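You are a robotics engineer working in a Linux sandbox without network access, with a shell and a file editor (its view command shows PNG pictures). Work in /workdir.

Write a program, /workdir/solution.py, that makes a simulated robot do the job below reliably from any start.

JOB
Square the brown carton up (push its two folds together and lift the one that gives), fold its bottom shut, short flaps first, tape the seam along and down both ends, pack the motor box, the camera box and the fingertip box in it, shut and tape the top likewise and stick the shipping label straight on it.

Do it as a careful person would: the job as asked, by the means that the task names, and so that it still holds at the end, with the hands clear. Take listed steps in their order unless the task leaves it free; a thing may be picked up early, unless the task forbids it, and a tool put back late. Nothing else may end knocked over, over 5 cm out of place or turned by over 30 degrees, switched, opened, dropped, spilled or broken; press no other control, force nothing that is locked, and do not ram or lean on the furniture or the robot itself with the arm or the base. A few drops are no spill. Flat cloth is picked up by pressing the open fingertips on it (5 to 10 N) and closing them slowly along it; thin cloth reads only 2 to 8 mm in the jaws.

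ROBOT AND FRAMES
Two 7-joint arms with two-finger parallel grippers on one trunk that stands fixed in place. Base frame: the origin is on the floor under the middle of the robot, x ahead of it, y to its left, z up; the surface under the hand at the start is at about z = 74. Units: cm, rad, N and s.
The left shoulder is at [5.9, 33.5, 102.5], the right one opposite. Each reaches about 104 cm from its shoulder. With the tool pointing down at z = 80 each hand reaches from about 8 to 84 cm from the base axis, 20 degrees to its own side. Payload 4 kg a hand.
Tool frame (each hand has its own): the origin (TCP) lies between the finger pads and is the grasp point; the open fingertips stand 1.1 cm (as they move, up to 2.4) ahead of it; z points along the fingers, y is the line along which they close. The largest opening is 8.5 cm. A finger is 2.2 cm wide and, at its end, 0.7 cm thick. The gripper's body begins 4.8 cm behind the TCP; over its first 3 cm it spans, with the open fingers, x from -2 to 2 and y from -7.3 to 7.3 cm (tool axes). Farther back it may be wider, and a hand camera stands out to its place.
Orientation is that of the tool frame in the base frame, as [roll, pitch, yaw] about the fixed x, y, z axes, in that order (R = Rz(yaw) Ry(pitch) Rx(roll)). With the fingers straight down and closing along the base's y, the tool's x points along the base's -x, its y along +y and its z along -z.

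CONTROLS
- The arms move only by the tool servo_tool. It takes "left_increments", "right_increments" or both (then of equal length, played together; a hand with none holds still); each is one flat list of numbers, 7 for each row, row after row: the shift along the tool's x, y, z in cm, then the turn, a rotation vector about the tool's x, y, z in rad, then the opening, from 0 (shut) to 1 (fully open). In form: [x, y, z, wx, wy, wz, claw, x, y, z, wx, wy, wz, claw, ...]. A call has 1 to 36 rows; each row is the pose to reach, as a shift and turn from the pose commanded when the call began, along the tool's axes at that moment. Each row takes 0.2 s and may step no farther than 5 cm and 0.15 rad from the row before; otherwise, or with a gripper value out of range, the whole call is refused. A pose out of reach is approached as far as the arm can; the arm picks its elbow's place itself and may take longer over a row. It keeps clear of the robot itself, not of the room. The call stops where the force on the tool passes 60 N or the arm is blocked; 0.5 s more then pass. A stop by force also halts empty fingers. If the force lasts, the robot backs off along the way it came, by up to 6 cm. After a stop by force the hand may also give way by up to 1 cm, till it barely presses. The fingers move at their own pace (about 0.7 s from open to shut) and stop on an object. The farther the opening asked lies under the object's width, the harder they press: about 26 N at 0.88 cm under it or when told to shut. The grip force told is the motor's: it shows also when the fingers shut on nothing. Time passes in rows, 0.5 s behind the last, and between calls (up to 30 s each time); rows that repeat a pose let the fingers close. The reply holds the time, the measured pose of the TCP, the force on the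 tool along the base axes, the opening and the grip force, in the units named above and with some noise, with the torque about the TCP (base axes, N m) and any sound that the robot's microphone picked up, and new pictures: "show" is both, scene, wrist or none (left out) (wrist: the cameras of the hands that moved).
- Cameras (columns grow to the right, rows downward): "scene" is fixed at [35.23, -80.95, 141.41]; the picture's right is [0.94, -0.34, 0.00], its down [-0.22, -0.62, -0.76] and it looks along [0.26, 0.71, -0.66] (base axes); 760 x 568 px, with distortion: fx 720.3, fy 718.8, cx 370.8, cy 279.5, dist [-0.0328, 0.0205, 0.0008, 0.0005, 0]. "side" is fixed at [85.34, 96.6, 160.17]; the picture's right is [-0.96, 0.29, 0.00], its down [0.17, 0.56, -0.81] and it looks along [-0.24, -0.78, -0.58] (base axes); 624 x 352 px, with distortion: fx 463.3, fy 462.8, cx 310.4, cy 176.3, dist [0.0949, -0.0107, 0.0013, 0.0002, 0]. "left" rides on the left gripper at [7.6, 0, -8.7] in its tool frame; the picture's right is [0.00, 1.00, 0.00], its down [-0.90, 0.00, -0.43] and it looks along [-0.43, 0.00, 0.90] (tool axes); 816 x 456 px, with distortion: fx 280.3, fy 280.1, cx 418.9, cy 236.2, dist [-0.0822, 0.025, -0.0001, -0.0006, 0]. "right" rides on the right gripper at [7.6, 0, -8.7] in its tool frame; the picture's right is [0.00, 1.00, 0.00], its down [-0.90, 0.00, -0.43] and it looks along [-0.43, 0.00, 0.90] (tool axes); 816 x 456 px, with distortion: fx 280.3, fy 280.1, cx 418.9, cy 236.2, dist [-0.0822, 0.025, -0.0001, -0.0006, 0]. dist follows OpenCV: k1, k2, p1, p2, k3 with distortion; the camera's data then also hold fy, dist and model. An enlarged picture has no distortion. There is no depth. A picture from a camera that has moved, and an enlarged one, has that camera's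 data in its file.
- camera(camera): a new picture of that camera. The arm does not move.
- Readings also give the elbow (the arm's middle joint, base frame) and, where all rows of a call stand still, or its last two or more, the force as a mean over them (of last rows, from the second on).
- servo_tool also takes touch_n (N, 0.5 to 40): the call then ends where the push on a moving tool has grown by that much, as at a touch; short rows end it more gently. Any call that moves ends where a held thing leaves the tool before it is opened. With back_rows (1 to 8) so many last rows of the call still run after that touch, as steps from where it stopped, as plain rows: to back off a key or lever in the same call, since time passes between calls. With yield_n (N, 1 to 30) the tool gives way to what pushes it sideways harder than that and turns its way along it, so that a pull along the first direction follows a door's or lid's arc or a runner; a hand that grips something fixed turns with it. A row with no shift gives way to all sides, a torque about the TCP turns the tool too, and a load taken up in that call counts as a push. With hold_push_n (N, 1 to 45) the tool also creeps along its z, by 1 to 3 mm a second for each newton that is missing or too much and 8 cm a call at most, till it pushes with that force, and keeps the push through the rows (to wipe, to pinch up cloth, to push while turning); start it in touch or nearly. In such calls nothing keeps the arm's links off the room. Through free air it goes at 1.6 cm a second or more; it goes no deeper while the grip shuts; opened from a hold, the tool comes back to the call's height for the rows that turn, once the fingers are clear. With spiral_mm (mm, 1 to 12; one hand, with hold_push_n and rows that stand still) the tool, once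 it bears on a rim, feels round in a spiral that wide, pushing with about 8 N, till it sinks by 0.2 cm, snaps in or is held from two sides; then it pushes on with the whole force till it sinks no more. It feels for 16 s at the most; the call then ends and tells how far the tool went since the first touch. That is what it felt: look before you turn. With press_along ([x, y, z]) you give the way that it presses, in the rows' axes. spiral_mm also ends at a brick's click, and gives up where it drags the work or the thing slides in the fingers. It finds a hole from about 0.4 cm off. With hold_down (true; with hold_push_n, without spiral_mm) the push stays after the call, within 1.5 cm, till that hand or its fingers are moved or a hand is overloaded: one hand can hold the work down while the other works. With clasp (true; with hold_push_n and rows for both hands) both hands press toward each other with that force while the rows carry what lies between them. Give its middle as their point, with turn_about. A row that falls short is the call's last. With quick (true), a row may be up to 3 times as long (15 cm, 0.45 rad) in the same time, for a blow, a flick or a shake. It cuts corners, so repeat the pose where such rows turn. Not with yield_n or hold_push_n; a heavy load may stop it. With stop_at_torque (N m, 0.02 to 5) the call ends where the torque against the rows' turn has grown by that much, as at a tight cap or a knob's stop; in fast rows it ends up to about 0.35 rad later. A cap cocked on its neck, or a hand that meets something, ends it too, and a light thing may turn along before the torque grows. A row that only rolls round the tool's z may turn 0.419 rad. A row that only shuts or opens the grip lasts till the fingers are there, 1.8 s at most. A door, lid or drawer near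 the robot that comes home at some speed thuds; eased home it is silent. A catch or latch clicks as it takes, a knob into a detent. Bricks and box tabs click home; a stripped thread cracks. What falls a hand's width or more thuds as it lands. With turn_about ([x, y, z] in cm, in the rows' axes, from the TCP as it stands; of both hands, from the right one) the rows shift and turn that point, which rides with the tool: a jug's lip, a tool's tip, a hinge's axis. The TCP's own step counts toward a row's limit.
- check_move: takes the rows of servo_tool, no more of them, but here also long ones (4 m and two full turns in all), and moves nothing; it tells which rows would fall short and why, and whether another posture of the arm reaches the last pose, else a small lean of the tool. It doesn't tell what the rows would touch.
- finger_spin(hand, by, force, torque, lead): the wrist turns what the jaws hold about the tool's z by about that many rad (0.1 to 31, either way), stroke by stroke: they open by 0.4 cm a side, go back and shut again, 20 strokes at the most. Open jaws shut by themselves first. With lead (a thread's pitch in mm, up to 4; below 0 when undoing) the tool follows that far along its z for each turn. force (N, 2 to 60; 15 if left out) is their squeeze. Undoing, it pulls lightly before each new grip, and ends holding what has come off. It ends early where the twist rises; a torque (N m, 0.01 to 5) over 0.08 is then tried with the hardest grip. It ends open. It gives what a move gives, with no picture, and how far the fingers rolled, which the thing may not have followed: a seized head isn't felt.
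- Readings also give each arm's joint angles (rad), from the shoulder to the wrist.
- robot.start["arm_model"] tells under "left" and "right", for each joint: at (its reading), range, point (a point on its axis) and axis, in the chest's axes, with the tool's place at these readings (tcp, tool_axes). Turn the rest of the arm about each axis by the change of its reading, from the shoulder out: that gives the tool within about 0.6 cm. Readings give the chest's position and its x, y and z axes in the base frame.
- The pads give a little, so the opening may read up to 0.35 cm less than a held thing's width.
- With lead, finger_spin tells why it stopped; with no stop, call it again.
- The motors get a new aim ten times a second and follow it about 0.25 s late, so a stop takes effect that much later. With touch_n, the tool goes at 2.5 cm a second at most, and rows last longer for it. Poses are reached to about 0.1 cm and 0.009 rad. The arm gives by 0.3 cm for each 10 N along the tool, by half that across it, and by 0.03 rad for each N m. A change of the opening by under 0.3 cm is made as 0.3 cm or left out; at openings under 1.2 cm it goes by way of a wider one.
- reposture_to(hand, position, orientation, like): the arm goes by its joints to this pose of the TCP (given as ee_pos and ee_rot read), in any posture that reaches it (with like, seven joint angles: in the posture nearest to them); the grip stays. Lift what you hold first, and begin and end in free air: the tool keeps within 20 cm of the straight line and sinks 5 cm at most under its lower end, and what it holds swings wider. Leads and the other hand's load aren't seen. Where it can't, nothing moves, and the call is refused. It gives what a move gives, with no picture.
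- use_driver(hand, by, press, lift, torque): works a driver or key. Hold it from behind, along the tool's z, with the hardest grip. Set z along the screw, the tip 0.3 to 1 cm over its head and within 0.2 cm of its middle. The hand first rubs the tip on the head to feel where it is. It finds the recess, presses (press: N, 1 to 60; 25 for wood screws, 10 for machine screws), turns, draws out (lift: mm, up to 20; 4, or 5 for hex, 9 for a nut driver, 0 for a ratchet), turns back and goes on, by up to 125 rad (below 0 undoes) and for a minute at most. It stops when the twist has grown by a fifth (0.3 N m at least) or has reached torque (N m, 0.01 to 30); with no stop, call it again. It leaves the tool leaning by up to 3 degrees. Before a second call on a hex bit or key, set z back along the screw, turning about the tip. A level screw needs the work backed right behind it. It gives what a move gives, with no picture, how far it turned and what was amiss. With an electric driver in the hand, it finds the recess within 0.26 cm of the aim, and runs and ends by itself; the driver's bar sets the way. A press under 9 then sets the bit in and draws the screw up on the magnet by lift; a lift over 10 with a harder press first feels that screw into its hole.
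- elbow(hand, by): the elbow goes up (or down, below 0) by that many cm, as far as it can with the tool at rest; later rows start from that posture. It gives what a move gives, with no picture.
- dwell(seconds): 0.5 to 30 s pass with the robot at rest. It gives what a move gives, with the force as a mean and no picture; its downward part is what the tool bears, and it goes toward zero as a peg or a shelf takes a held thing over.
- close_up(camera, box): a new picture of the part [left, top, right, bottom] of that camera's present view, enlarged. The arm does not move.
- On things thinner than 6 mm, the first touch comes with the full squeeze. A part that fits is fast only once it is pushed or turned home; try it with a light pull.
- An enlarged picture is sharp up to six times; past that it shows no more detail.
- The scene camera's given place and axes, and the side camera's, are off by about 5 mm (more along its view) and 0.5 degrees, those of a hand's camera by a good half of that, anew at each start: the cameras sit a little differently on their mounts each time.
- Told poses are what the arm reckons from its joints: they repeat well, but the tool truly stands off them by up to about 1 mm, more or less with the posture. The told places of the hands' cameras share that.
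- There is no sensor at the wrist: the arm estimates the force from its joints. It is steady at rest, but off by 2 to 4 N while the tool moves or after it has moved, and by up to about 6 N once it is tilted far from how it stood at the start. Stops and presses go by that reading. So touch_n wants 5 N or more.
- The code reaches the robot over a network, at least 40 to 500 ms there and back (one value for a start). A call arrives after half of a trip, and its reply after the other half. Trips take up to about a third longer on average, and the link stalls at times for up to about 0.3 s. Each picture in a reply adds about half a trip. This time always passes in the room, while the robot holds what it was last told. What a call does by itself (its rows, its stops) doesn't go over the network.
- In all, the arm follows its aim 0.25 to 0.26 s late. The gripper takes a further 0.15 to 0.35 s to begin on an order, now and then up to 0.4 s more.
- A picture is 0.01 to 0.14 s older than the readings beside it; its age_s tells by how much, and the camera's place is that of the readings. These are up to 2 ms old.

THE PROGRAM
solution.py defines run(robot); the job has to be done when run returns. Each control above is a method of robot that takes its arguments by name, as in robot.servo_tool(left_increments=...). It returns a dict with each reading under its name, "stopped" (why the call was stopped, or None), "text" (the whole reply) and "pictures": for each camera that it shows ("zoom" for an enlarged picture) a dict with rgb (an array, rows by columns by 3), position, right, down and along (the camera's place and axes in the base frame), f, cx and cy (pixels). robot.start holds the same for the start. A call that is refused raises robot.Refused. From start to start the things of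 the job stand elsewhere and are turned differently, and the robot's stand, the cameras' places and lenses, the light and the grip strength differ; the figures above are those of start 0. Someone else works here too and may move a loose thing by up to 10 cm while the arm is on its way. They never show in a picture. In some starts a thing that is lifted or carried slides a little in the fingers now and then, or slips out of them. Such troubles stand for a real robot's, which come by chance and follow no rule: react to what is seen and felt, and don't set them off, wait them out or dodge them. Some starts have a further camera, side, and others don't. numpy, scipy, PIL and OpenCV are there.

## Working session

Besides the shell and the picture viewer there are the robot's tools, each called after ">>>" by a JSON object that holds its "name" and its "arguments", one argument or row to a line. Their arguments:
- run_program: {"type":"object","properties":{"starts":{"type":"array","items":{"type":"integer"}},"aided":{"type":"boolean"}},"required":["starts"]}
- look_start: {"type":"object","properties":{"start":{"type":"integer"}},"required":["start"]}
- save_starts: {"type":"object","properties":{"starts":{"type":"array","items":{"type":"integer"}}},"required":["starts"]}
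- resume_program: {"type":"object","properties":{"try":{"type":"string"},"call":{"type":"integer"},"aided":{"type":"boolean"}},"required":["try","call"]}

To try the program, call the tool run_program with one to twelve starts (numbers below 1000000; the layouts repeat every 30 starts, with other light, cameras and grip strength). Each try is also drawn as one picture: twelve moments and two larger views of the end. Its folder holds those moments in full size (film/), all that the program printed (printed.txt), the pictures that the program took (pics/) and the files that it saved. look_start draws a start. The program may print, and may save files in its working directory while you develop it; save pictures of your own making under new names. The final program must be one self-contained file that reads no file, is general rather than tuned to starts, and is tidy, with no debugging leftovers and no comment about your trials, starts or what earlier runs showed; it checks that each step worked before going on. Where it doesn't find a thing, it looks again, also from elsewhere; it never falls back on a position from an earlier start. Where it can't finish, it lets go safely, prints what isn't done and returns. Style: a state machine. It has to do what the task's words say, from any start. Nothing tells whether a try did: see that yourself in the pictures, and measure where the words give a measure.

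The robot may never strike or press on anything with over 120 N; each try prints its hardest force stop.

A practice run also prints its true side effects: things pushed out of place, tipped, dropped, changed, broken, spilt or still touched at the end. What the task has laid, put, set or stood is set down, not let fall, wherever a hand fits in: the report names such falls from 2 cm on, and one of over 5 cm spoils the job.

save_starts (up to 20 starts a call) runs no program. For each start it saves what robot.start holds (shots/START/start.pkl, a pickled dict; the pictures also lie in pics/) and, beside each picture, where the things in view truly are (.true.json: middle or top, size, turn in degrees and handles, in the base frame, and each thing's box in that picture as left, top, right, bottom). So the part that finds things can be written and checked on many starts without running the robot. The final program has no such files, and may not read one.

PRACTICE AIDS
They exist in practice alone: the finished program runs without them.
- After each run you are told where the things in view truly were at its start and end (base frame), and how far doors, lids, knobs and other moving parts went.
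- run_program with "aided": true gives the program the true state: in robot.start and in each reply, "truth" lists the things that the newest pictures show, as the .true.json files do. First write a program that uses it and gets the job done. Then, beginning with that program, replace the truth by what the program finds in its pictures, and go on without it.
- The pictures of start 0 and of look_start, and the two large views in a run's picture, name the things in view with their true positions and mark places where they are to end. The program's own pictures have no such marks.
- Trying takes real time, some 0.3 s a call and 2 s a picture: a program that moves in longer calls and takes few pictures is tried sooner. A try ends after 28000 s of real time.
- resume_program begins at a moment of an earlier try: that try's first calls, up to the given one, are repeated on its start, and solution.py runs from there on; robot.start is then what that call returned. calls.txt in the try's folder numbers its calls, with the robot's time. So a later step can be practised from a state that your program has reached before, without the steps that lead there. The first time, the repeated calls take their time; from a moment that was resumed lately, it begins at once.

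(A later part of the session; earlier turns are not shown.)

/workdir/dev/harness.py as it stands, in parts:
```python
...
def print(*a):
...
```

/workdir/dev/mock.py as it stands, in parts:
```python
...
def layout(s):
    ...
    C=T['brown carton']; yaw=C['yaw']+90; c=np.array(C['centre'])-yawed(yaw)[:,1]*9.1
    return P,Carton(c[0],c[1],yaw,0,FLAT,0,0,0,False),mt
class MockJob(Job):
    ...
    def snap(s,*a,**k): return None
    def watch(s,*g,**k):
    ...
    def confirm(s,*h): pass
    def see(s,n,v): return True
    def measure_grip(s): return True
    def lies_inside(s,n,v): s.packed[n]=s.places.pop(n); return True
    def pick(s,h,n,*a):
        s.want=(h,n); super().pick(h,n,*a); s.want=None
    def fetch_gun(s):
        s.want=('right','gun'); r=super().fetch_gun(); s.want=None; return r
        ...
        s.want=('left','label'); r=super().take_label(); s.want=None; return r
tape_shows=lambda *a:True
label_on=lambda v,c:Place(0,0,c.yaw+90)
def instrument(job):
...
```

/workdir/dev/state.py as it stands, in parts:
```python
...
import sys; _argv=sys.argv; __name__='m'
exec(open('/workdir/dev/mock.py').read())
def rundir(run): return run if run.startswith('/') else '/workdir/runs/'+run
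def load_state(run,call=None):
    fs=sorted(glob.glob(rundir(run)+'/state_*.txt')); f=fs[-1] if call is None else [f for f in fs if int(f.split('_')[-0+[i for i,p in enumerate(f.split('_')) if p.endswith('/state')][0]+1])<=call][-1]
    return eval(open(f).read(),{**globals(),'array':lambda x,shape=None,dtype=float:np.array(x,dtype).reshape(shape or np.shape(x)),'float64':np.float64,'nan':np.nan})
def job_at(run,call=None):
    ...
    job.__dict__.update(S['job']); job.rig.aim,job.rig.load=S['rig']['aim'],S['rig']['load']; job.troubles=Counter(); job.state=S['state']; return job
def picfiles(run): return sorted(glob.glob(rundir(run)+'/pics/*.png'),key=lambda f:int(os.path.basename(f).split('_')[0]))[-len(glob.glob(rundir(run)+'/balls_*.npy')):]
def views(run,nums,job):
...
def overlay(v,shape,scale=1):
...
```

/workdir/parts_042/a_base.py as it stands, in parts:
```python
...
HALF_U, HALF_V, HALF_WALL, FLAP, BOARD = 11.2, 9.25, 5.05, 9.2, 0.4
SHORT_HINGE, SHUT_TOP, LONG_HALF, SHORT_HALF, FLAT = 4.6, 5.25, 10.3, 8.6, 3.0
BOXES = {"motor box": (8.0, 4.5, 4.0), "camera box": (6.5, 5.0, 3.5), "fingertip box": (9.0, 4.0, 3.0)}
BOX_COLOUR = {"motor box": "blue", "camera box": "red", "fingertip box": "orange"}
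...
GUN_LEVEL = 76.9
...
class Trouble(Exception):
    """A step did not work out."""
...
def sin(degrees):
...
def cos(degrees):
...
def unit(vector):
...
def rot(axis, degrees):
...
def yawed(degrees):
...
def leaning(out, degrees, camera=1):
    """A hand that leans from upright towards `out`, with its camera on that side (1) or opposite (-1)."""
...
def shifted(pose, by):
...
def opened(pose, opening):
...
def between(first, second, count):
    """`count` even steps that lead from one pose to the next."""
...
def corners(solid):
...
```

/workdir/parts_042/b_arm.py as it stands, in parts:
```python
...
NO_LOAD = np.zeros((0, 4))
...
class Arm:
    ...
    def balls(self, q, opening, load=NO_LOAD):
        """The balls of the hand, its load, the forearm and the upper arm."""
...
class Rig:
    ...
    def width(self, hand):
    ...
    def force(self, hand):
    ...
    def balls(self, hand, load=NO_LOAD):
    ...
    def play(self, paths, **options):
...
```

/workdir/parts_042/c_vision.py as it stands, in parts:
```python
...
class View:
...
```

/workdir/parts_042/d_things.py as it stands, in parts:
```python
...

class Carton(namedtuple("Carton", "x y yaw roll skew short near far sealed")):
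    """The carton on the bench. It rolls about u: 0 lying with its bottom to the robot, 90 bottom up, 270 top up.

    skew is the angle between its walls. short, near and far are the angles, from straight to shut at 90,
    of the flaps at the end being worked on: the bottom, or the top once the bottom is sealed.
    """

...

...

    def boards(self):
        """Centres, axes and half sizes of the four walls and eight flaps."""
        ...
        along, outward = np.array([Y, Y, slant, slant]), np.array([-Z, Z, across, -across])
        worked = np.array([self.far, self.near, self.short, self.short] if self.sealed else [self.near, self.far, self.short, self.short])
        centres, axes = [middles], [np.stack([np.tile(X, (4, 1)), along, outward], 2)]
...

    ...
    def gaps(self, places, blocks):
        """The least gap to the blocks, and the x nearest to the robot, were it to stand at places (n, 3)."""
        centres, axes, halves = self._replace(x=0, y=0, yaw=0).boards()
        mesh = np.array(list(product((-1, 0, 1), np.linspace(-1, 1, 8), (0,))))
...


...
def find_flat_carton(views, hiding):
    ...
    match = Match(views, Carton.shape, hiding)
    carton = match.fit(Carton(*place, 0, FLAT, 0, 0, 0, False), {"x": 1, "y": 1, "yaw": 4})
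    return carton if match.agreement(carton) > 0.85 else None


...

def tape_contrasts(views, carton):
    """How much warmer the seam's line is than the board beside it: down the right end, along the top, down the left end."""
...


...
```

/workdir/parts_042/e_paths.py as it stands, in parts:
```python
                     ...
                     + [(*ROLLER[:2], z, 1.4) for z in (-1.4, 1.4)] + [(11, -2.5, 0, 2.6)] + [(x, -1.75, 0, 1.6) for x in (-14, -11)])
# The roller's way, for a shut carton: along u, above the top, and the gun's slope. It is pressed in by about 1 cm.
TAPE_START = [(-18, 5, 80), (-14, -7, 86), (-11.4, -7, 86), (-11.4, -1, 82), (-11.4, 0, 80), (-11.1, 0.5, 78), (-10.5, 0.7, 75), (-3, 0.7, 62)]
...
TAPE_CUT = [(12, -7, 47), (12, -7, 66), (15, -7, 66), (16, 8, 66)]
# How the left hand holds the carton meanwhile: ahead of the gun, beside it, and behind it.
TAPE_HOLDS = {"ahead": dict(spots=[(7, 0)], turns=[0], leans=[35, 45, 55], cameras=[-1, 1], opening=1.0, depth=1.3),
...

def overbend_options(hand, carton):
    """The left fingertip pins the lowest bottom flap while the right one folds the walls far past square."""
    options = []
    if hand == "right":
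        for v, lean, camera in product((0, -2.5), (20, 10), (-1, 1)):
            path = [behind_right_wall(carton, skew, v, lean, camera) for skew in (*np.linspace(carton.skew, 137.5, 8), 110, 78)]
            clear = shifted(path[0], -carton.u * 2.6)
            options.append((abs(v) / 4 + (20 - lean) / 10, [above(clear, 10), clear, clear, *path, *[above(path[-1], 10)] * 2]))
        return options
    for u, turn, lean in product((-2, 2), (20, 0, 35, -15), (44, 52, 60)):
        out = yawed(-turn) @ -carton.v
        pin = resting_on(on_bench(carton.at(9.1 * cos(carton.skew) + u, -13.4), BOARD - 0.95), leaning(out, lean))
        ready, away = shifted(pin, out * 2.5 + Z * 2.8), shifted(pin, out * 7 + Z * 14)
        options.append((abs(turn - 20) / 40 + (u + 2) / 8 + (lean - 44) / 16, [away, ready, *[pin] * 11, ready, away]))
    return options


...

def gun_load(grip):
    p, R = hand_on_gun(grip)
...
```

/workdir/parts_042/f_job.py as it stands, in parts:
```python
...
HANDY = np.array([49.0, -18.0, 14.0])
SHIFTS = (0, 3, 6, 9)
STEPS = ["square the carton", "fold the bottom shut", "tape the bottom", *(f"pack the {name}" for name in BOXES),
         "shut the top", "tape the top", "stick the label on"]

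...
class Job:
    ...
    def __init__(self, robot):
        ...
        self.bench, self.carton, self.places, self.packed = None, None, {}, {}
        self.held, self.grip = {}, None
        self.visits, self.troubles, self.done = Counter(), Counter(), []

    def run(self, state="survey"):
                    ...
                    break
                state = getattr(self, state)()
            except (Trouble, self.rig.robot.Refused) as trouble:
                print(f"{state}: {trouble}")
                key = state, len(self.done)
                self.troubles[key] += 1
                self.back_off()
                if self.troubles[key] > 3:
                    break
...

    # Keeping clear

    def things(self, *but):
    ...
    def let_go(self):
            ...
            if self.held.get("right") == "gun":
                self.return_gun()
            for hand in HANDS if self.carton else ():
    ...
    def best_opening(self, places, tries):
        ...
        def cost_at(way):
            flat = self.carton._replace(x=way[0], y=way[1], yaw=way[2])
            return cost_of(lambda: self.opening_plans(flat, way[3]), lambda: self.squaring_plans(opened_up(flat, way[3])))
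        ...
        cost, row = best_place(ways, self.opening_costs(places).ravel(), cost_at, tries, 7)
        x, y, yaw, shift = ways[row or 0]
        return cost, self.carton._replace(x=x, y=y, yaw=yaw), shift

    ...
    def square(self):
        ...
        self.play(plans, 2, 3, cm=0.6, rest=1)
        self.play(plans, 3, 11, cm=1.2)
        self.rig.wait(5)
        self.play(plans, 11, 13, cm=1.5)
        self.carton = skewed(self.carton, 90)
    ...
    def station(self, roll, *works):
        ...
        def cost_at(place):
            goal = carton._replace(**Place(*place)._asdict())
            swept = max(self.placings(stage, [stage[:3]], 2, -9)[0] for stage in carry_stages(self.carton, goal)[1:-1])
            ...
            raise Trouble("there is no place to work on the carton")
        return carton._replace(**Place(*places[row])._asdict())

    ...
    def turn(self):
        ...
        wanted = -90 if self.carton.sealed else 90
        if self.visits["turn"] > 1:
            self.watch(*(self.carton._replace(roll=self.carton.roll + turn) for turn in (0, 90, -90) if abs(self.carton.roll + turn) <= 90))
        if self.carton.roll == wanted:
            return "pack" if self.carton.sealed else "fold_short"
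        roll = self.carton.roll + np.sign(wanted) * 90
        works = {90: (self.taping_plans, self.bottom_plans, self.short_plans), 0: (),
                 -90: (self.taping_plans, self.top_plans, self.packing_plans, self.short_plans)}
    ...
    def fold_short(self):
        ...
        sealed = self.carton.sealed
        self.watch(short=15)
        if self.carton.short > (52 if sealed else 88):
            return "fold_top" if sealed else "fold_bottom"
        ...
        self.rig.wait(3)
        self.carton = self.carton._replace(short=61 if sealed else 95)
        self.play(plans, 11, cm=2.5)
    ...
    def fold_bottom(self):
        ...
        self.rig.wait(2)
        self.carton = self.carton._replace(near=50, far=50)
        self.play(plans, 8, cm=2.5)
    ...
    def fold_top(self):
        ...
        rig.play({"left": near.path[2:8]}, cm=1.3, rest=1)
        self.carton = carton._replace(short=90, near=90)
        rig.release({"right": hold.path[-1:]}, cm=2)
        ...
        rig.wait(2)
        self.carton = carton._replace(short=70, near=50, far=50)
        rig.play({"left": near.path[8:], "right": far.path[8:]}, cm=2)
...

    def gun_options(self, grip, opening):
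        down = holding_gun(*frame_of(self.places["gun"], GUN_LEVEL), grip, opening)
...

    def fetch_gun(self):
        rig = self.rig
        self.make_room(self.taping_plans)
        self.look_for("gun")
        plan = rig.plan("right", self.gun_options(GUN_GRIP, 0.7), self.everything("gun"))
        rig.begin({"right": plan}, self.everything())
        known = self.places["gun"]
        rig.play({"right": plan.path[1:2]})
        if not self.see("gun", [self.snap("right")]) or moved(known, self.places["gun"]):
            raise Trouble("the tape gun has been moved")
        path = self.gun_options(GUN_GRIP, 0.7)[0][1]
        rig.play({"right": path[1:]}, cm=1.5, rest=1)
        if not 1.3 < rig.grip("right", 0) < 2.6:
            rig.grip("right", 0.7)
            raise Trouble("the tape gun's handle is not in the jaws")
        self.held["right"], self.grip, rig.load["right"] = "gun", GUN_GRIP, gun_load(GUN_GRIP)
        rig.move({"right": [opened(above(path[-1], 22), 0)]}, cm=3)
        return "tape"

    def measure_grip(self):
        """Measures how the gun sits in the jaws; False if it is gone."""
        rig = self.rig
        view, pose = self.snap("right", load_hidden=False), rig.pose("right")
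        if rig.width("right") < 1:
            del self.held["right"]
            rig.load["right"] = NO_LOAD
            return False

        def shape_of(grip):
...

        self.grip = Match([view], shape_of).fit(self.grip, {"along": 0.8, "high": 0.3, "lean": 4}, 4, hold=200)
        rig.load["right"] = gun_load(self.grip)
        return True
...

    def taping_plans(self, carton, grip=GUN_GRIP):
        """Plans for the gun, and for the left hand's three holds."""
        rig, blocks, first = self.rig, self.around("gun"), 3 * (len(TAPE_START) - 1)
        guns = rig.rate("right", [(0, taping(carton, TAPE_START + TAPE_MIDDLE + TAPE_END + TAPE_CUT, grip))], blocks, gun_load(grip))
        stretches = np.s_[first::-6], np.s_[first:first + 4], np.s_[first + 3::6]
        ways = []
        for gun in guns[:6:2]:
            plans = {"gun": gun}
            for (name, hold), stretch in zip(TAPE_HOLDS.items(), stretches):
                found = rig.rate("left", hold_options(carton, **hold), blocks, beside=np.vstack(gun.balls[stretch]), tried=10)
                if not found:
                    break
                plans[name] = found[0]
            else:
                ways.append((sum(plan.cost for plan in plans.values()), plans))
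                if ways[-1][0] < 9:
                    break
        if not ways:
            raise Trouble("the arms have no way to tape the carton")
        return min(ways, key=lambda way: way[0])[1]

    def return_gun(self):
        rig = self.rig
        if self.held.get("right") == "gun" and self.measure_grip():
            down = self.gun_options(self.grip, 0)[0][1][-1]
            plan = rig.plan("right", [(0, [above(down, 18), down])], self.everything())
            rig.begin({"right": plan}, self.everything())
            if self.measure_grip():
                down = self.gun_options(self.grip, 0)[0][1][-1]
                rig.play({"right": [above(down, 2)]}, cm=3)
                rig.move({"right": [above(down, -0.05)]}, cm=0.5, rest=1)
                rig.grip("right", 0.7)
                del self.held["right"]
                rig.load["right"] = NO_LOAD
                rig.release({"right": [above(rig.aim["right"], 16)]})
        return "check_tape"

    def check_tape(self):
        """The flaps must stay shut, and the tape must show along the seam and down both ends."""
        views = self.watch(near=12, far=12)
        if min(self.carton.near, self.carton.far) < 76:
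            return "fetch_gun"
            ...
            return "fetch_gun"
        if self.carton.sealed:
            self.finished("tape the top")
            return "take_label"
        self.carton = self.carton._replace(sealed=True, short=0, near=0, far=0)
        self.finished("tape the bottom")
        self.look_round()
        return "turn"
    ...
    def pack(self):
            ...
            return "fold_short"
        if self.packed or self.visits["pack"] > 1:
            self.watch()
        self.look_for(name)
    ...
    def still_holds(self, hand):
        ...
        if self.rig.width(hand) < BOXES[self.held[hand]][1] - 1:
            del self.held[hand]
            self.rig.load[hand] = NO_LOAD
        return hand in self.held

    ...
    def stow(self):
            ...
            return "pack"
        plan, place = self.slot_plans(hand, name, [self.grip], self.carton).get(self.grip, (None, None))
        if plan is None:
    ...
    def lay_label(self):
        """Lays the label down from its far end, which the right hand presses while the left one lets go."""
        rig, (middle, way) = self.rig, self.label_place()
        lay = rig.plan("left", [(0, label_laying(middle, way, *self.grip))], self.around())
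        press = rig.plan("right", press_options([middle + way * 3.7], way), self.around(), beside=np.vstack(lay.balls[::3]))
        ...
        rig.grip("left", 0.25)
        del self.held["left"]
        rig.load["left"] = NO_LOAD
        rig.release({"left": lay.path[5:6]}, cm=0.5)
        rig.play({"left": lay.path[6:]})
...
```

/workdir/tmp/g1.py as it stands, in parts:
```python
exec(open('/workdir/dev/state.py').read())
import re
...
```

```bash
cd /workdir && cat > tmp/p1.py <<'E'
exec(open('/workdir/tmp/ed.py').read())
# carton with four flap angles
sub('"x y yaw roll skew short near far sealed"','"x y yaw roll skew left right near far sealed"')
sub('''skew is the angle between its walls. short, near and far are the angles, from straight to shut at 90,
    of the flaps at the end being worked on: the bottom, or the top once the bottom is sealed.''',
'''skew is the angle between its walls. left and right (the short flaps), near and far are the angles, from straight
    to shut at 90, of the flaps at the end being worked on: the bottom, or the top once the bottom is sealed.''')
sub('''[self.far, self.near, self.short, self.short] if self.sealed else [self.near, self.far, self.short, self.short])''',
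    '''[*(self.near, self.far)[::-1 if self.sealed else 1], self.left, self.right])''')
sub('''    def boards(self):''','''    def folded(self, short, long):
        return self._replace(left=short, right=short, near=long, far=long)

    def moved_to(self, place):
        return self._replace(x=place[0], y=place[1], yaw=place[2])

    def boards(self):''')
sub('Carton(*place, 0, FLAT, 0, 0, 0, False)','Carton(*place, 0, FLAT, 0, 0, 0, 0, False)')
sub('self._replace(x=0, y=0, yaw=0).boards()','self.moved_to((0, 0, 0)).boards()')
sub('flat = self.carton._replace(x=way[0], y=way[1], yaw=way[2])','flat = self.carton.moved_to(way)')
sub('''        x, y, yaw, shift = ways[row or 0]
        return cost, self.carton._replace(x=x, y=y, yaw=yaw), shift''','''        return cost, self.carton.moved_to(ways[row or 0]), ways[row or 0, 3]''')
sub('goal = carton._replace(**Place(*place)._asdict())','goal = carton.moved_to(place)')
sub('return carton._replace(**Place(*places[row])._asdict())','return carton.moved_to(places[row])')
sub('''        self.watch(short=15)
        if self.carton.short > (52 if sealed else 88):''','''        self.watch(left=15, right=15)
        if min(self.carton.left, self.carton.right) > (52 if sealed else 88):''')
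sub('self.carton._replace(short=61 if sealed else 95)','self.carton.folded(63 if sealed else 95, 0)')
sub('self.carton = self.carton._replace(near=50, far=50)','self.carton = self.carton.folded(92, 50)')
sub('carton._replace(short=90, near=90)','carton.folded(90, 0)._replace(near=90)')
sub('carton._replace(short=70, near=50, far=50)','carton.folded(88, 50)')
sub('self.carton._replace(sealed=True, short=0, near=0, far=0)','self.carton._replace(sealed=True).folded(0, 0)')

# tape contrasts for either end, in any attitude
redef('tape_contrasts','''def tape_contrasts(views, carton, end=Z):
    """How much warmer the seam's line is than the board beside it: down the right wall, along an end, down the left wall."""
    line = [(-11.45, -2.7), (-11.45, -1.3), *((u, 0.05) for u in (-9, -6, -3, 0, 3, 6, 9)), (11.45, -1.3), (11.45, -2.7)]
    across, contrasts = np.arange(-7, 7.1, 0.25), []
    for u, out in line:
        point = carton.at(u) + end * (SHUT_TOP + out)
        normal = end if out > 0 else carton.u * np.sign(u)
        seen = [view.sample(view.colour("warmth"), point + np.cross(carton.u, end) * across[:, None])
                for view in views if unit(view.position - point) @ normal > 0.15]
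        found = [np.median(row[np.abs(across) < 1.6]) - np.median(row[np.abs(across) > 4]) for row in seen if np.isfinite(row).all()]
        contrasts.append(max(found, key=abs, default=np.nan))
    return np.array(contrasts)


def as_tape_tells(views, carton):
    """The half-taped carton has the same outline on whichever side it lies, so the tape on its walls has to tell."""
    def contrast(guess):
        legs = tape_contrasts(views, guess, yawed(guess.yaw) @ rot(Y, guess.roll) @ -X)[[0, 1, -2, -1]]
        return np.nan_to_num(legs).mean()

    rolled = [carton._replace(roll=roll) for roll in (90, 0, -90)]
    best = max((guess.moved_to((*(guess.centre + carton.bounds().centre - guess.bounds().centre)[:2], guess.yaw)) for guess in rolled), key=contrast)
    return best if contrast(best) > contrast(carton) + 0.15 else carton
''')
sub('''        if self.visits["turn"] > 1:
            self.watch(*(self.carton._replace(roll=self.carton.roll + turn) for turn in (0, 90, -90) if abs(self.carton.roll + turn) <= 90))
''','''        if self.carton.sealed:
            views = self.watch()
            self.carton = as_tape_tells(views, self.carton)
        elif self.visits["turn"] > 1:
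            self.watch(self.carton, self.carton._replace(roll=90 - self.carton.roll))
''')

# overbending
redef('overbend_options','''def overbend_options(hand, carton):
    """The left fingertip pins the lowest bottom flap while the right one folds the walls far past square."""
    options = []
    if hand == "right":
        for v, lean, camera in product((0, -2.5), (20, 10), (-1, 1)):
            path = [behind_right_wall(carton, skew, v, lean, camera) for skew in (*np.linspace(carton.skew, 131, 7), 141, 110, 78)]
            clear = shifted(path[0], -carton.u * 2.6)
            options.append((abs(v) / 4 + (20 - lean) / 10, [above(clear, 10), clear, clear, *path, *[above(path[-1], 10)] * 2]))
        return options
    for u, turn, (lean, camera) in product((-2, 2), (20, 0, 35, -15), ((44, 1), (51, 1), (62, -1))):
        out = yawed(-turn) @ -carton.v
        pin = edge_at(on_bench(carton.at(9.1 * cos(carton.skew) + u, -12.5), BOARD - 0.95), leaning(out, lean, camera), out * camera)
        ready, away = shifted(pin, out * 2.5 + Z * 2.8), shifted(pin, out * 7 + Z * 14)
        options.append((abs(turn - 20) / 40 + (u + 2) / 8 + (lean - 44) / 16, [away, ready, *[pin] * 11, ready, away]))
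    return options
''')
sub('''        self.play(plans, 3, 11, cm=1.2)
        self.rig.wait(5)
''','''        self.play(plans, 3, 10, cm=1.2, rest=2)
        for pose in between(*plans["right"].path[9:11], 7):
            if np.linalg.norm(self.rig.force("right")) < 13:
                self.rig.play({"right": [pose]}, rest=2)
        self.rig.wait(5)
''')
sub('''leaning(out, lean, camera), out * camera)''','''leaning(out, lean, camera), -Z)''')

# taping by force
s=open('/workdir/parts/e_paths.py').read()
a=s.index("# The roller's way"); b=s.index("# How the left hand holds")
s=s[:a]+'''# The roller's way, for a shut carton, stretch by stretch: along u, above the top, and the gun's slope.
TAPE_WAY = {"near": [(-18, 5, 80), (-14, -7.5, 86)], "start": [(-11.5, -7.5, 86)], "foot": [(-11.5, -4.5, 84)],
            "up": [(-11.5, -1, 82), (-11.5, 0, 80), (-11.1, 0.5, 78), (-10.2, 0.75, 75)],
            "first third": [(-3, 0.7, 62)], "second third": [(3.5, 0.6, 52)], "last third": [(10, 0.5, 42)],
            "over": [(11.6, 0.8, 42), (12.6, 0.7, 42), (12.7, -0.2, 42), (11.6, -1, 42)], "down": [(11.6, -4.5, 42)],
            "cut": [(11.6, -6.2, 42), (11.6, -6.2, 52)], "away": [(14.5, -6.2, 50), (14, 6, 55)]}
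'''+s[b:]
open('/workdir/parts/e_paths.py','w').write(s)
redef('tape','''    def gun_sits_well(self):
        return self.measure_grip() and abs(self.grip.lean - GUN_GRIP.lean) < 9 and abs(self.grip.along - GUN_GRIP.along) < 1.5

    def bear(self, inward, wanted, give, free):
        """Moves the roller in or out till it presses as hard as wanted, and tells how far in it went."""
        rig, start, depth = self.rig, self.rig.aim["right"], 0
        for _ in range(7):
            missing = wanted + (rig.force("right") - free) @ inward
            if abs(missing) < wanted / 4:
                return depth
            depth += np.clip(missing * give, -0.35, 0.35)
            rig.play({"right": [shifted(start, inward * depth)]}, rest=2)
        if missing > wanted / 2:
            raise Trouble("the roller does not meet the carton")
        return depth

    def tape(self):
        """Lays one strip up the right end, along the seam and down the left end, while the left hand holds the carton."""
        rig, carton = self.rig, self.carton
        if not self.gun_sits_well():
            return "return_gun"
        gun, ahead, beside, behind = self.taping_plans(carton, self.grip).values()
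        rig.begin({"left": ahead, "right": gun}, self.everything())
        self.confirm("left")
        self.hold_down(ahead)
        self.carton = carton.folded(90, 90)

        def roll(stretch, shift=0, cm=1.0):
            rig.play({"right": [shifted(pose, shift) for pose in taping(carton, TAPE_WAY[stretch], self.grip)]}, cm=cm, rad=0.06, rest=2)

        def press_on_top(stretch, wanted, give):
            longer = self.bear(-Z, wanted, give, free) / sin(TAPE_WAY[stretch][-1][2])
            self.grip = self.grip._replace(along=self.grip.along + longer)

        if not self.gun_sits_well():
            rig.release({"left": ahead.path[:1]}, cm=2)
            return "return_gun"
        roll("near", cm=3)
        free = rig.force("right")
        roll("start")
        shift = carton.u * self.bear(carton.u, 6.5, 0.13, free)
        roll("foot", shift)
        rig.sounds.clear()
        roll("up", shift)
        press_on_top("up", 11, 0.025)
        roll("first third")
        self.hold_down(beside, instead_of=ahead)
        press_on_top("first third", 10, 0.04)
        roll("second third")
        press_on_top("second third", 9, 0.05)
        roll("last third")
        self.hold_down(behind, instead_of=beside)
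        roll("over", cm=0.7)
        shift = -carton.u * self.bear(-carton.u, 7.5, 0.1, free)
        roll("down", shift)
        self.strips.append(not any("snap" in sound for sound in rig.sounds))
        roll("cut", shift)
        off, up = taping(carton, TAPE_WAY["away"], self.grip)
        rig.play({"right": [off]}, cm=1)
        rig.release({"left": behind.path[:1]}, cm=2)
        rig.park("left", self.everything())
        rig.move({"right": [up]}, cm=3)
        self.taped = self.strips[-1] or len(self.strips) > 1
        return "return_gun" if self.taped else "tape"
''')
redef('taping_plans','''    def taping_plans(self, carton, grip=GUN_GRIP):
        """Plans for the gun, and for the left hand's three holds."""
        rig, blocks = self.rig, self.around("gun")
        ends = dict(zip(TAPE_WAY, 3 * (np.cumsum([len(way) for way in TAPE_WAY.values()]) - 1)))
        guns = rig.rate("right", [(0, taping(carton, sum(TAPE_WAY.values(), []), grip))], blocks, gun_load(grip))
        stretches = np.s_[ends["first third"]::-6], np.s_[ends["first third"]:ends["last third"] + 1:2], np.s_[ends["last third"]:-3:6]
        ways = []
        for gun in guns[:6:2]:
            plans = {"gun": gun}
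            for (name, hold), stretch in zip(TAPE_HOLDS.items(), stretches):
                found = rig.rate("left", hold_options(carton, **hold), blocks, beside=np.vstack(gun.balls[stretch]), tried=10)
                if not found:
                    break
                plans[name] = found[0]
            else:
                ways.append((sum(plan.cost for plan in plans.values()), plans))
                if ways[-1][0] < 9:
                    break
        if not ways:
            raise Trouble("the arms have no way to tape the carton")
        return min(ways, key=lambda way: way[0])[1]
''')
sub('''        self.held, self.grip = {}, None
''','''        self.held, self.grip = {}, None
        self.gun_home, self.strips, self.taped = None, [], False
''')
redef('gun_options','')
redef('fetch_gun','''    def fetch_gun(self):
        """Takes the tape gun by its handle."""
        rig = self.rig
        if not self.taped:
            self.make_room(self.taping_plans)
        known = self.look_for("gun")
        plan = rig.plan("right", [(0, gun_taking(known, GUN_GRIP, 0.7))], self.everything("gun"))
        rig.begin({"right": plan}, self.everything())
        rig.play({"right": plan.path[1:2]})
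        if not self.see("gun", [self.snap("right")]) or moved(known, self.places["gun"]):
            raise Trouble("the tape gun has been moved")
        path = gun_taking(self.places["gun"], GUN_GRIP, 0.7)
        rig.play({"right": path[1:]}, cm=1.5, rest=1)
        if not 1.3 < rig.grip("right", 0) < 2.6:
            rig.grip("right", 0.7)
            raise Trouble("the tape gun's handle is not in the jaws")
        self.held["right"], self.grip, rig.load["right"] = "gun", GUN_GRIP, gun_load(GUN_GRIP)
        self.gun_home = self.gun_home or self.places["gun"]
        rig.move({"right": [opened(above(path[-1], 22), 0)]}, cm=3)
        return "return_gun" if self.taped else "tape"
''')
sub('''def gun_load(grip):''','''def gun_taking(place, grip, opening):
    down = holding_gun(*frame_of(place, GUN_LEVEL), grip, opening)
    return [above(down, 17), above(down, 5), down]


def gun_load(grip):''')
sub('''        view, pose = self.snap("right", load_hidden=False), rig.pose("right")
        if rig.width("right") < 1:
            del self.held["right"]
            rig.load["right"] = NO_LOAD
            return False
''','''        view, pose = self.snap("right", load_hidden=False), rig.pose("right")
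        if rig.width("right") < 1:
            self.emptied("right")
            return False
''')
sub('''        self.grip = Match([view], shape_of).fit(self.grip, {"along": 0.8, "high": 0.3, "lean": 4}, 4, hold=200)
''','''        match = Match([view], shape_of)
        guess = max((self.grip._replace(lean=self.grip.lean + turn) for turn in range(-30, 46, 5)), key=match.agreement)
        self.grip = match.fit(guess, {"lean": 3, "along": 0.6, "high": 0.3}, 4, hold=200)
''')
sub('''    # Keeping clear
''','''    def emptied(self, hand):
        self.held.pop(hand, None)
        self.rig.load[hand] = NO_LOAD

    # Keeping clear
''')
redef('return_gun','''    def return_gun(self):
        """Lays the tape gun back where it was taken from; one that has slipped from the jaws is picked up again."""
        rig = self.rig
        if not self.measure_grip():
            return "fetch_gun"
        plan = rig.plan("right", [(0, gun_taking(self.gun_home, self.grip, 0))], self.everything())
        rig.begin({"right": plan}, self.everything())
        if not self.measure_grip():
            return "fetch_gun"
        _, near, down = gun_taking(self.gun_home, self.grip, 0)
        rig.play({"right": [near]}, cm=3, rest=1)
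        rig.move({"right": [above(down, -2)]}, cm=0.5, touch_n=9)
        rig.grip("right", 0.7)
        self.emptied("right")
        self.places["gun"], self.gun_home = self.gun_home, None
        rig.release({"right": [above(rig.aim["right"], 16)]})
        return "check_tape" if self.taped else "fetch_gun"
''')
sub('''        views = self.watch(near=12, far=12)
        if min(''','''        views, self.taped = self.watch(near=12, far=12), False
        if min(''')
sub('''        if self.carton.sealed:
            self.finished("tape the top")''','''        self.strips = []
        if self.carton.sealed:
            self.finished("tape the top")''')
sub('''            del self.held[hand]
            self.rig.load[hand] = NO_LOAD
''','''            self.emptied(hand)
''')
sub('''        del self.held[hand]
        rig.load[hand] = NO_LOAD
''','''        self.emptied(hand)
''')
sub('''        del self.held["left"]
        rig.load["left"] = NO_LOAD
''','''        self.emptied("left")
''')
E
python3 tmp/p1.py && sed -i 's/Carton(c\[0\],c\[1\],yaw,0,FLAT,0,0,0,False)/Carton(c[0],c[1],yaw,0,FLAT,0,0,0,0,False)/; s/^tape_shows=lambda \*a:True/tape_shows=lambda *a:True\nif __name__=="__main__": as_tape_tells=lambda v,c:c/' dev/mock.py && python3 - <<'E'
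s=open('/workdir/dev/mock.py').read()
s=s.replace("    def measure_grip(s): return True\n","    def measure_grip(s): return True\n    def bear(s,*a): return 0\n")
s=s.replace("tape_shows=lambda *a:True\n","if __name__=='__main__': tape_shows=lambda *a:True\n").replace("label_on=lambda v,c","if __name__=='__main__': label_on=lambda v,c")
open('/workdir/dev/mock.py','w').write(s)
s=open('/workdir/dev/state.py').read()
s=s.replace("return eval(open(f).read(),","return eval(re.sub(r'short=([^,]*),',r'left=\\1, right=\\1,',open(f).read()),")
s=s.replace("glob.glob(rundir(run)+'/pics/*.png'),key","[f for f in glob.glob(rundir(run)+'/pics/*.png') if re.search('left|right',f)],key")
open('/workdir/dev/state.py','w').write(s)
E
cat > tmp/t1.py <<'E'
exec(open('/workdir/dev/state.py').read())
for run,call,pics,c in (('041_start17',228,(58,59),(48,-20.1,13.8,90)),('041_start17',228,(62,63),(47.8,-20,16,0)),('041_start0',212,(54,55),(50.2,-18.6,15.1,90)),('041_start0',212,(58,59),(48.1,-18.2,16.2,0)),('041_start0',212,(62,63),(49.4,-18.3,17.8,-90)),('041_start7',212,(62,63),(54.3,-16.1,15.8,-90)),('041_start7',212,(58,59),(50.2,-22,15.5,0))):
    job=job_at(run,call); V=views(run,pics,job); true=Carton(*c,90,0,0,0,0,True)
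    out=[]
    for roll in (90,0,-90):
        g=Match(V,Carton.shape,job.things()).fit(true._replace(roll=roll),{"x":3,"y":3,"yaw":8},6); r=as_tape_tells(V,g)
        out.append('%d->%d (%.1f %.1f) %.2f'%(roll,r.roll,r.x,r.y,np.nan_to_num(tape_contrasts(V,g,yawed(g.yaw)@rot(Y,g.roll)@-X)[[0,1,-2,-1]]).mean()))
    print(run,c,out)
job=job_at('041_start0',251); V=views('041_start0',(62,63),job)
c=Match(V,Carton.shape,job.things()).fit(job.carton,{"x":3,"y":3,"yaw":8,'left':8,'right':8,'near':8,'far':8},6); print(c)
for pics in ((66,67),(75,76),(66,),(67,),(75,),(76,)):
  for g in (job.carton,c):
    m=Match(views('041_start0',pics,job),Carton.shape,job.things()); f=m.fit(g,{"x":2,"y":2,"yaw":6},3,hold=600); print(pics,np.round(f[:3],1),np.round(m.tally(g)),np.round(m.tally(f)))
V=views('041_start0',(66,67),job); cv2.imwrite('/workdir/tmp/v.png',np.hstack([overlay(v,c.shape())*(.5+.5*v.free()[...,None]) for v in V]))
E
python3 tmp/t1.py
```

```text
041_start17 (48, -20.1, 13.8, 90) ['90->90 (48.0 -20.1) 0.64', '0->90 (48.1 -20.1) -0.00', '-90->90 (48.0 -20.1) 0.00']
041_start17 (47.8, -20, 16, 0) ['90->0 (47.6 -20.0) 0.02', '0->0 (47.8 -20.0) 0.80', '-90->0 (47.6 -20.0) -0.02']
041_start0 (50.2, -18.6, 15.1, 90) ['90->90 (50.3 -18.7) 0.70', '0->90 (50.4 -18.6) 0.12', '-90->90 (50.3 -18.5) 0.00']
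041_start0 (48.1, -18.2, 16.2, 0) ['90->0 (47.8 -18.1) -0.00', '0->0 (48.1 -18.2) 0.82', '-90->0 (47.9 -18.1) 0.04']
041_start0 (49.4, -18.3, 17.8, -90) ['90->-90 (49.3 -18.3) 0.01', '0->-90 (49.5 -18.3) -0.02', '-90->-90 (49.3 -18.3) 0.87']
041_start7 (54.3, -16.1, 15.8, -90) ['90->-90 (54.3 -16.0) 0.01', '0->-90 (54.6 -16.0) -0.01', '-90->-90 (54.3 -16.1) 0.82']
041_start7 (50.2, -22, 15.5, 0) ['90->0 (49.9 -22.0) -0.00', '0->0 (50.2 -22.0) 0.80', '-90->0 (50.0 -22.0) 0.00']
Carton(x=np.float64(49.8125), y=np.float64(-18.046875), yaw=np.float64(15.625), roll=np.int64(-90), skew=np.float64(90.0), left=np.float64(15.375), right=np.float64(0.0), near=np.float64(-6.375), far=np.float64(0.0), sealed=True)
(66, 67) [ 49.4 -20.3  17.8] [123438. 148726.] [126128. 146065.]
(66, 67) [ 49.8 -18.   15.6] [135087. 136853.] [135087. 136853.]
(75, 76) [ 49.4 -20.3  14.8] [112503. 152927.] [118970. 150905.]
(75, 76) [ 49.8 -17.8  17.1] [124582. 139848.] [125230. 139758.]
(66,) [ 49.4 -18.3  17. ] [35440. 39259.] [35555. 39373.]
(66,) [ 49.8 -18.   15.6] [38103. 39734.] [38103. 39734.]
(67,) [ 51.4 -19.5  18.5] [ 87998. 109467.] [ 94003. 106803.]
(67,) [ 50.1 -17.8  14.9] [96984. 97119.] [97457. 97536.]
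(75,) [ 49.4 -18.3  17. ] [31751. 36052.] [31856. 36111.]
(75,) [ 49.8 -18.   15.6] [33946. 36860.] [33946. 36860.]
(76,) [ 49.4 -20.3  14.8] [ 80752. 116875.] [ 88968. 111318.]
(76,) [ 49.8 -17.8  17.1] [ 90636. 102988.] [ 91769. 103458.][ WARN:0@4.296] global loadsave.cpp:1063 imwrite_ Unsupported depth image for selected encoder is fallbacked to CV_8U.
```

View /workdir/tmp/v.png

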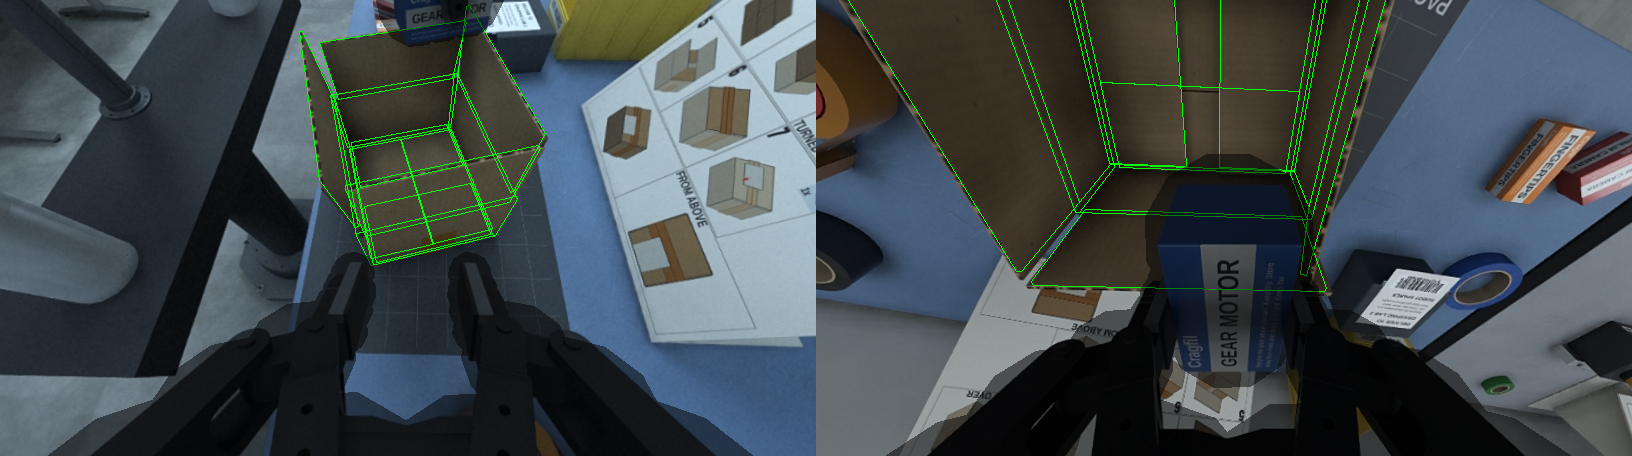

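```bash
cd /workdir && cat > tmp/p2.py <<'E'
exec(open('/workdir/tmp/ed.py').read())
sub('''            views = self.watch()
            self.carton = as_tape_tells(views, self.carton)''','''            self.carton = as_tape_tells(self.watch(), self.carton)
            self.watch(**FLAPS)''')
sub('''        if self.carton.sealed:
            self.carton = as_tape_tells(self.watch(), self.carton)
            self.watch(**FLAPS)''','''        if self.carton.sealed:
            views = self.watch()
            self.carton = Match(views, Carton.shape, self.things()).fit(as_tape_tells(views, self.carton), {"x": 1, "y": 1, "yaw": 3, **FLAPS})''')
sub('''        if self.packed or self.visits["pack"] > 1:
            self.watch()''','''        if self.visits["pack"] > 1:
            self.watch(**FLAPS)''')
sub('''SHIFTS = (0, 3, 6, 9)
''','''SHIFTS = (0, 3, 6, 9)
FLAPS = dict.fromkeys(("left", "right", "near", "far"), 8)
''')
sub('''                state = getattr(self, state)()
''','''                state, self.troubled = getattr(self, state)(), False
''')
sub('''                self.troubles[key] += 1
''','''                self.troubles[key] += 1
                self.troubled = True
''')
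sub('''        self.visits, self.troubles, self.done = Counter(), Counter(), []''','''        self.visits, self.troubles, self.troubled, self.done = Counter(), Counter(), False, []''')
sub('''        rig, carton = self.rig, self.carton
        if not self.gun_sits_well():
            return "return_gun"
''','''        if not self.gun_sits_well():
            return "return_gun"
        if self.troubled or self.strips:
            self.watch(near=12, far=12)
        rig, carton = self.rig, self.carton
''')
sub('''        plan, place = self.slot_plans(hand, name, [self.grip], self.carton)''','''        if self.troubled:
            self.watch(**FLAPS)
        plan, place = self.slot_plans(hand, name, [self.grip], self.carton)''')
sub('''        rig, (middle, way) = self.rig, self.label_place()
        lay =''','''        if self.troubled:
            self.watch()
        rig, (middle, way) = self.rig, self.label_place()
        lay =''')
E
python3 tmp/p2.py; cat > tmp/plot.py <<'E'
import sys; __name__='m'
exec(open('/workdir/dev/mock.py').read())
ims=[]
for s in range(30):
    P,c,mt=layout(s); im=np.full((300,260,3),255,np.uint8); S=4.2
    def px(p): return np.c_[(42-p[:,1])*S,(88-p[:,0])*S].astype(np.int32)
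    for n,p in P.items():
        for b in blocks_of(n,p): cv2.polylines(im,[cv2.convexHull(px(corners(b)))],True,{'motor box':(255,0,0),'camera box':(0,0,255),'fingertip box':(0,150,255),'label':(150,150,150)}.get(n,(0,0,0)),1)
    cv2.polylines(im,[cv2.convexHull(px(corners(c.bounds())))],True,(0,100,150),1)
    f=P['gun'].x-22; cv2.line(im,(0,int((88-f)*S)),(259,int((88-f)*S)),(0,160,0)); cv2.putText(im,str(s),(3,14),0,.5,(0,0,0)); im[:,-1]=0; im[-1]=0; ims.append(im)
cv2.imwrite('/workdir/tmp/v.png',np.vstack([np.hstack(ims[i:i+6]) for i in range(0,30,6)]))
E
python3 tmp/plot.py
```

```text
(no output)
```

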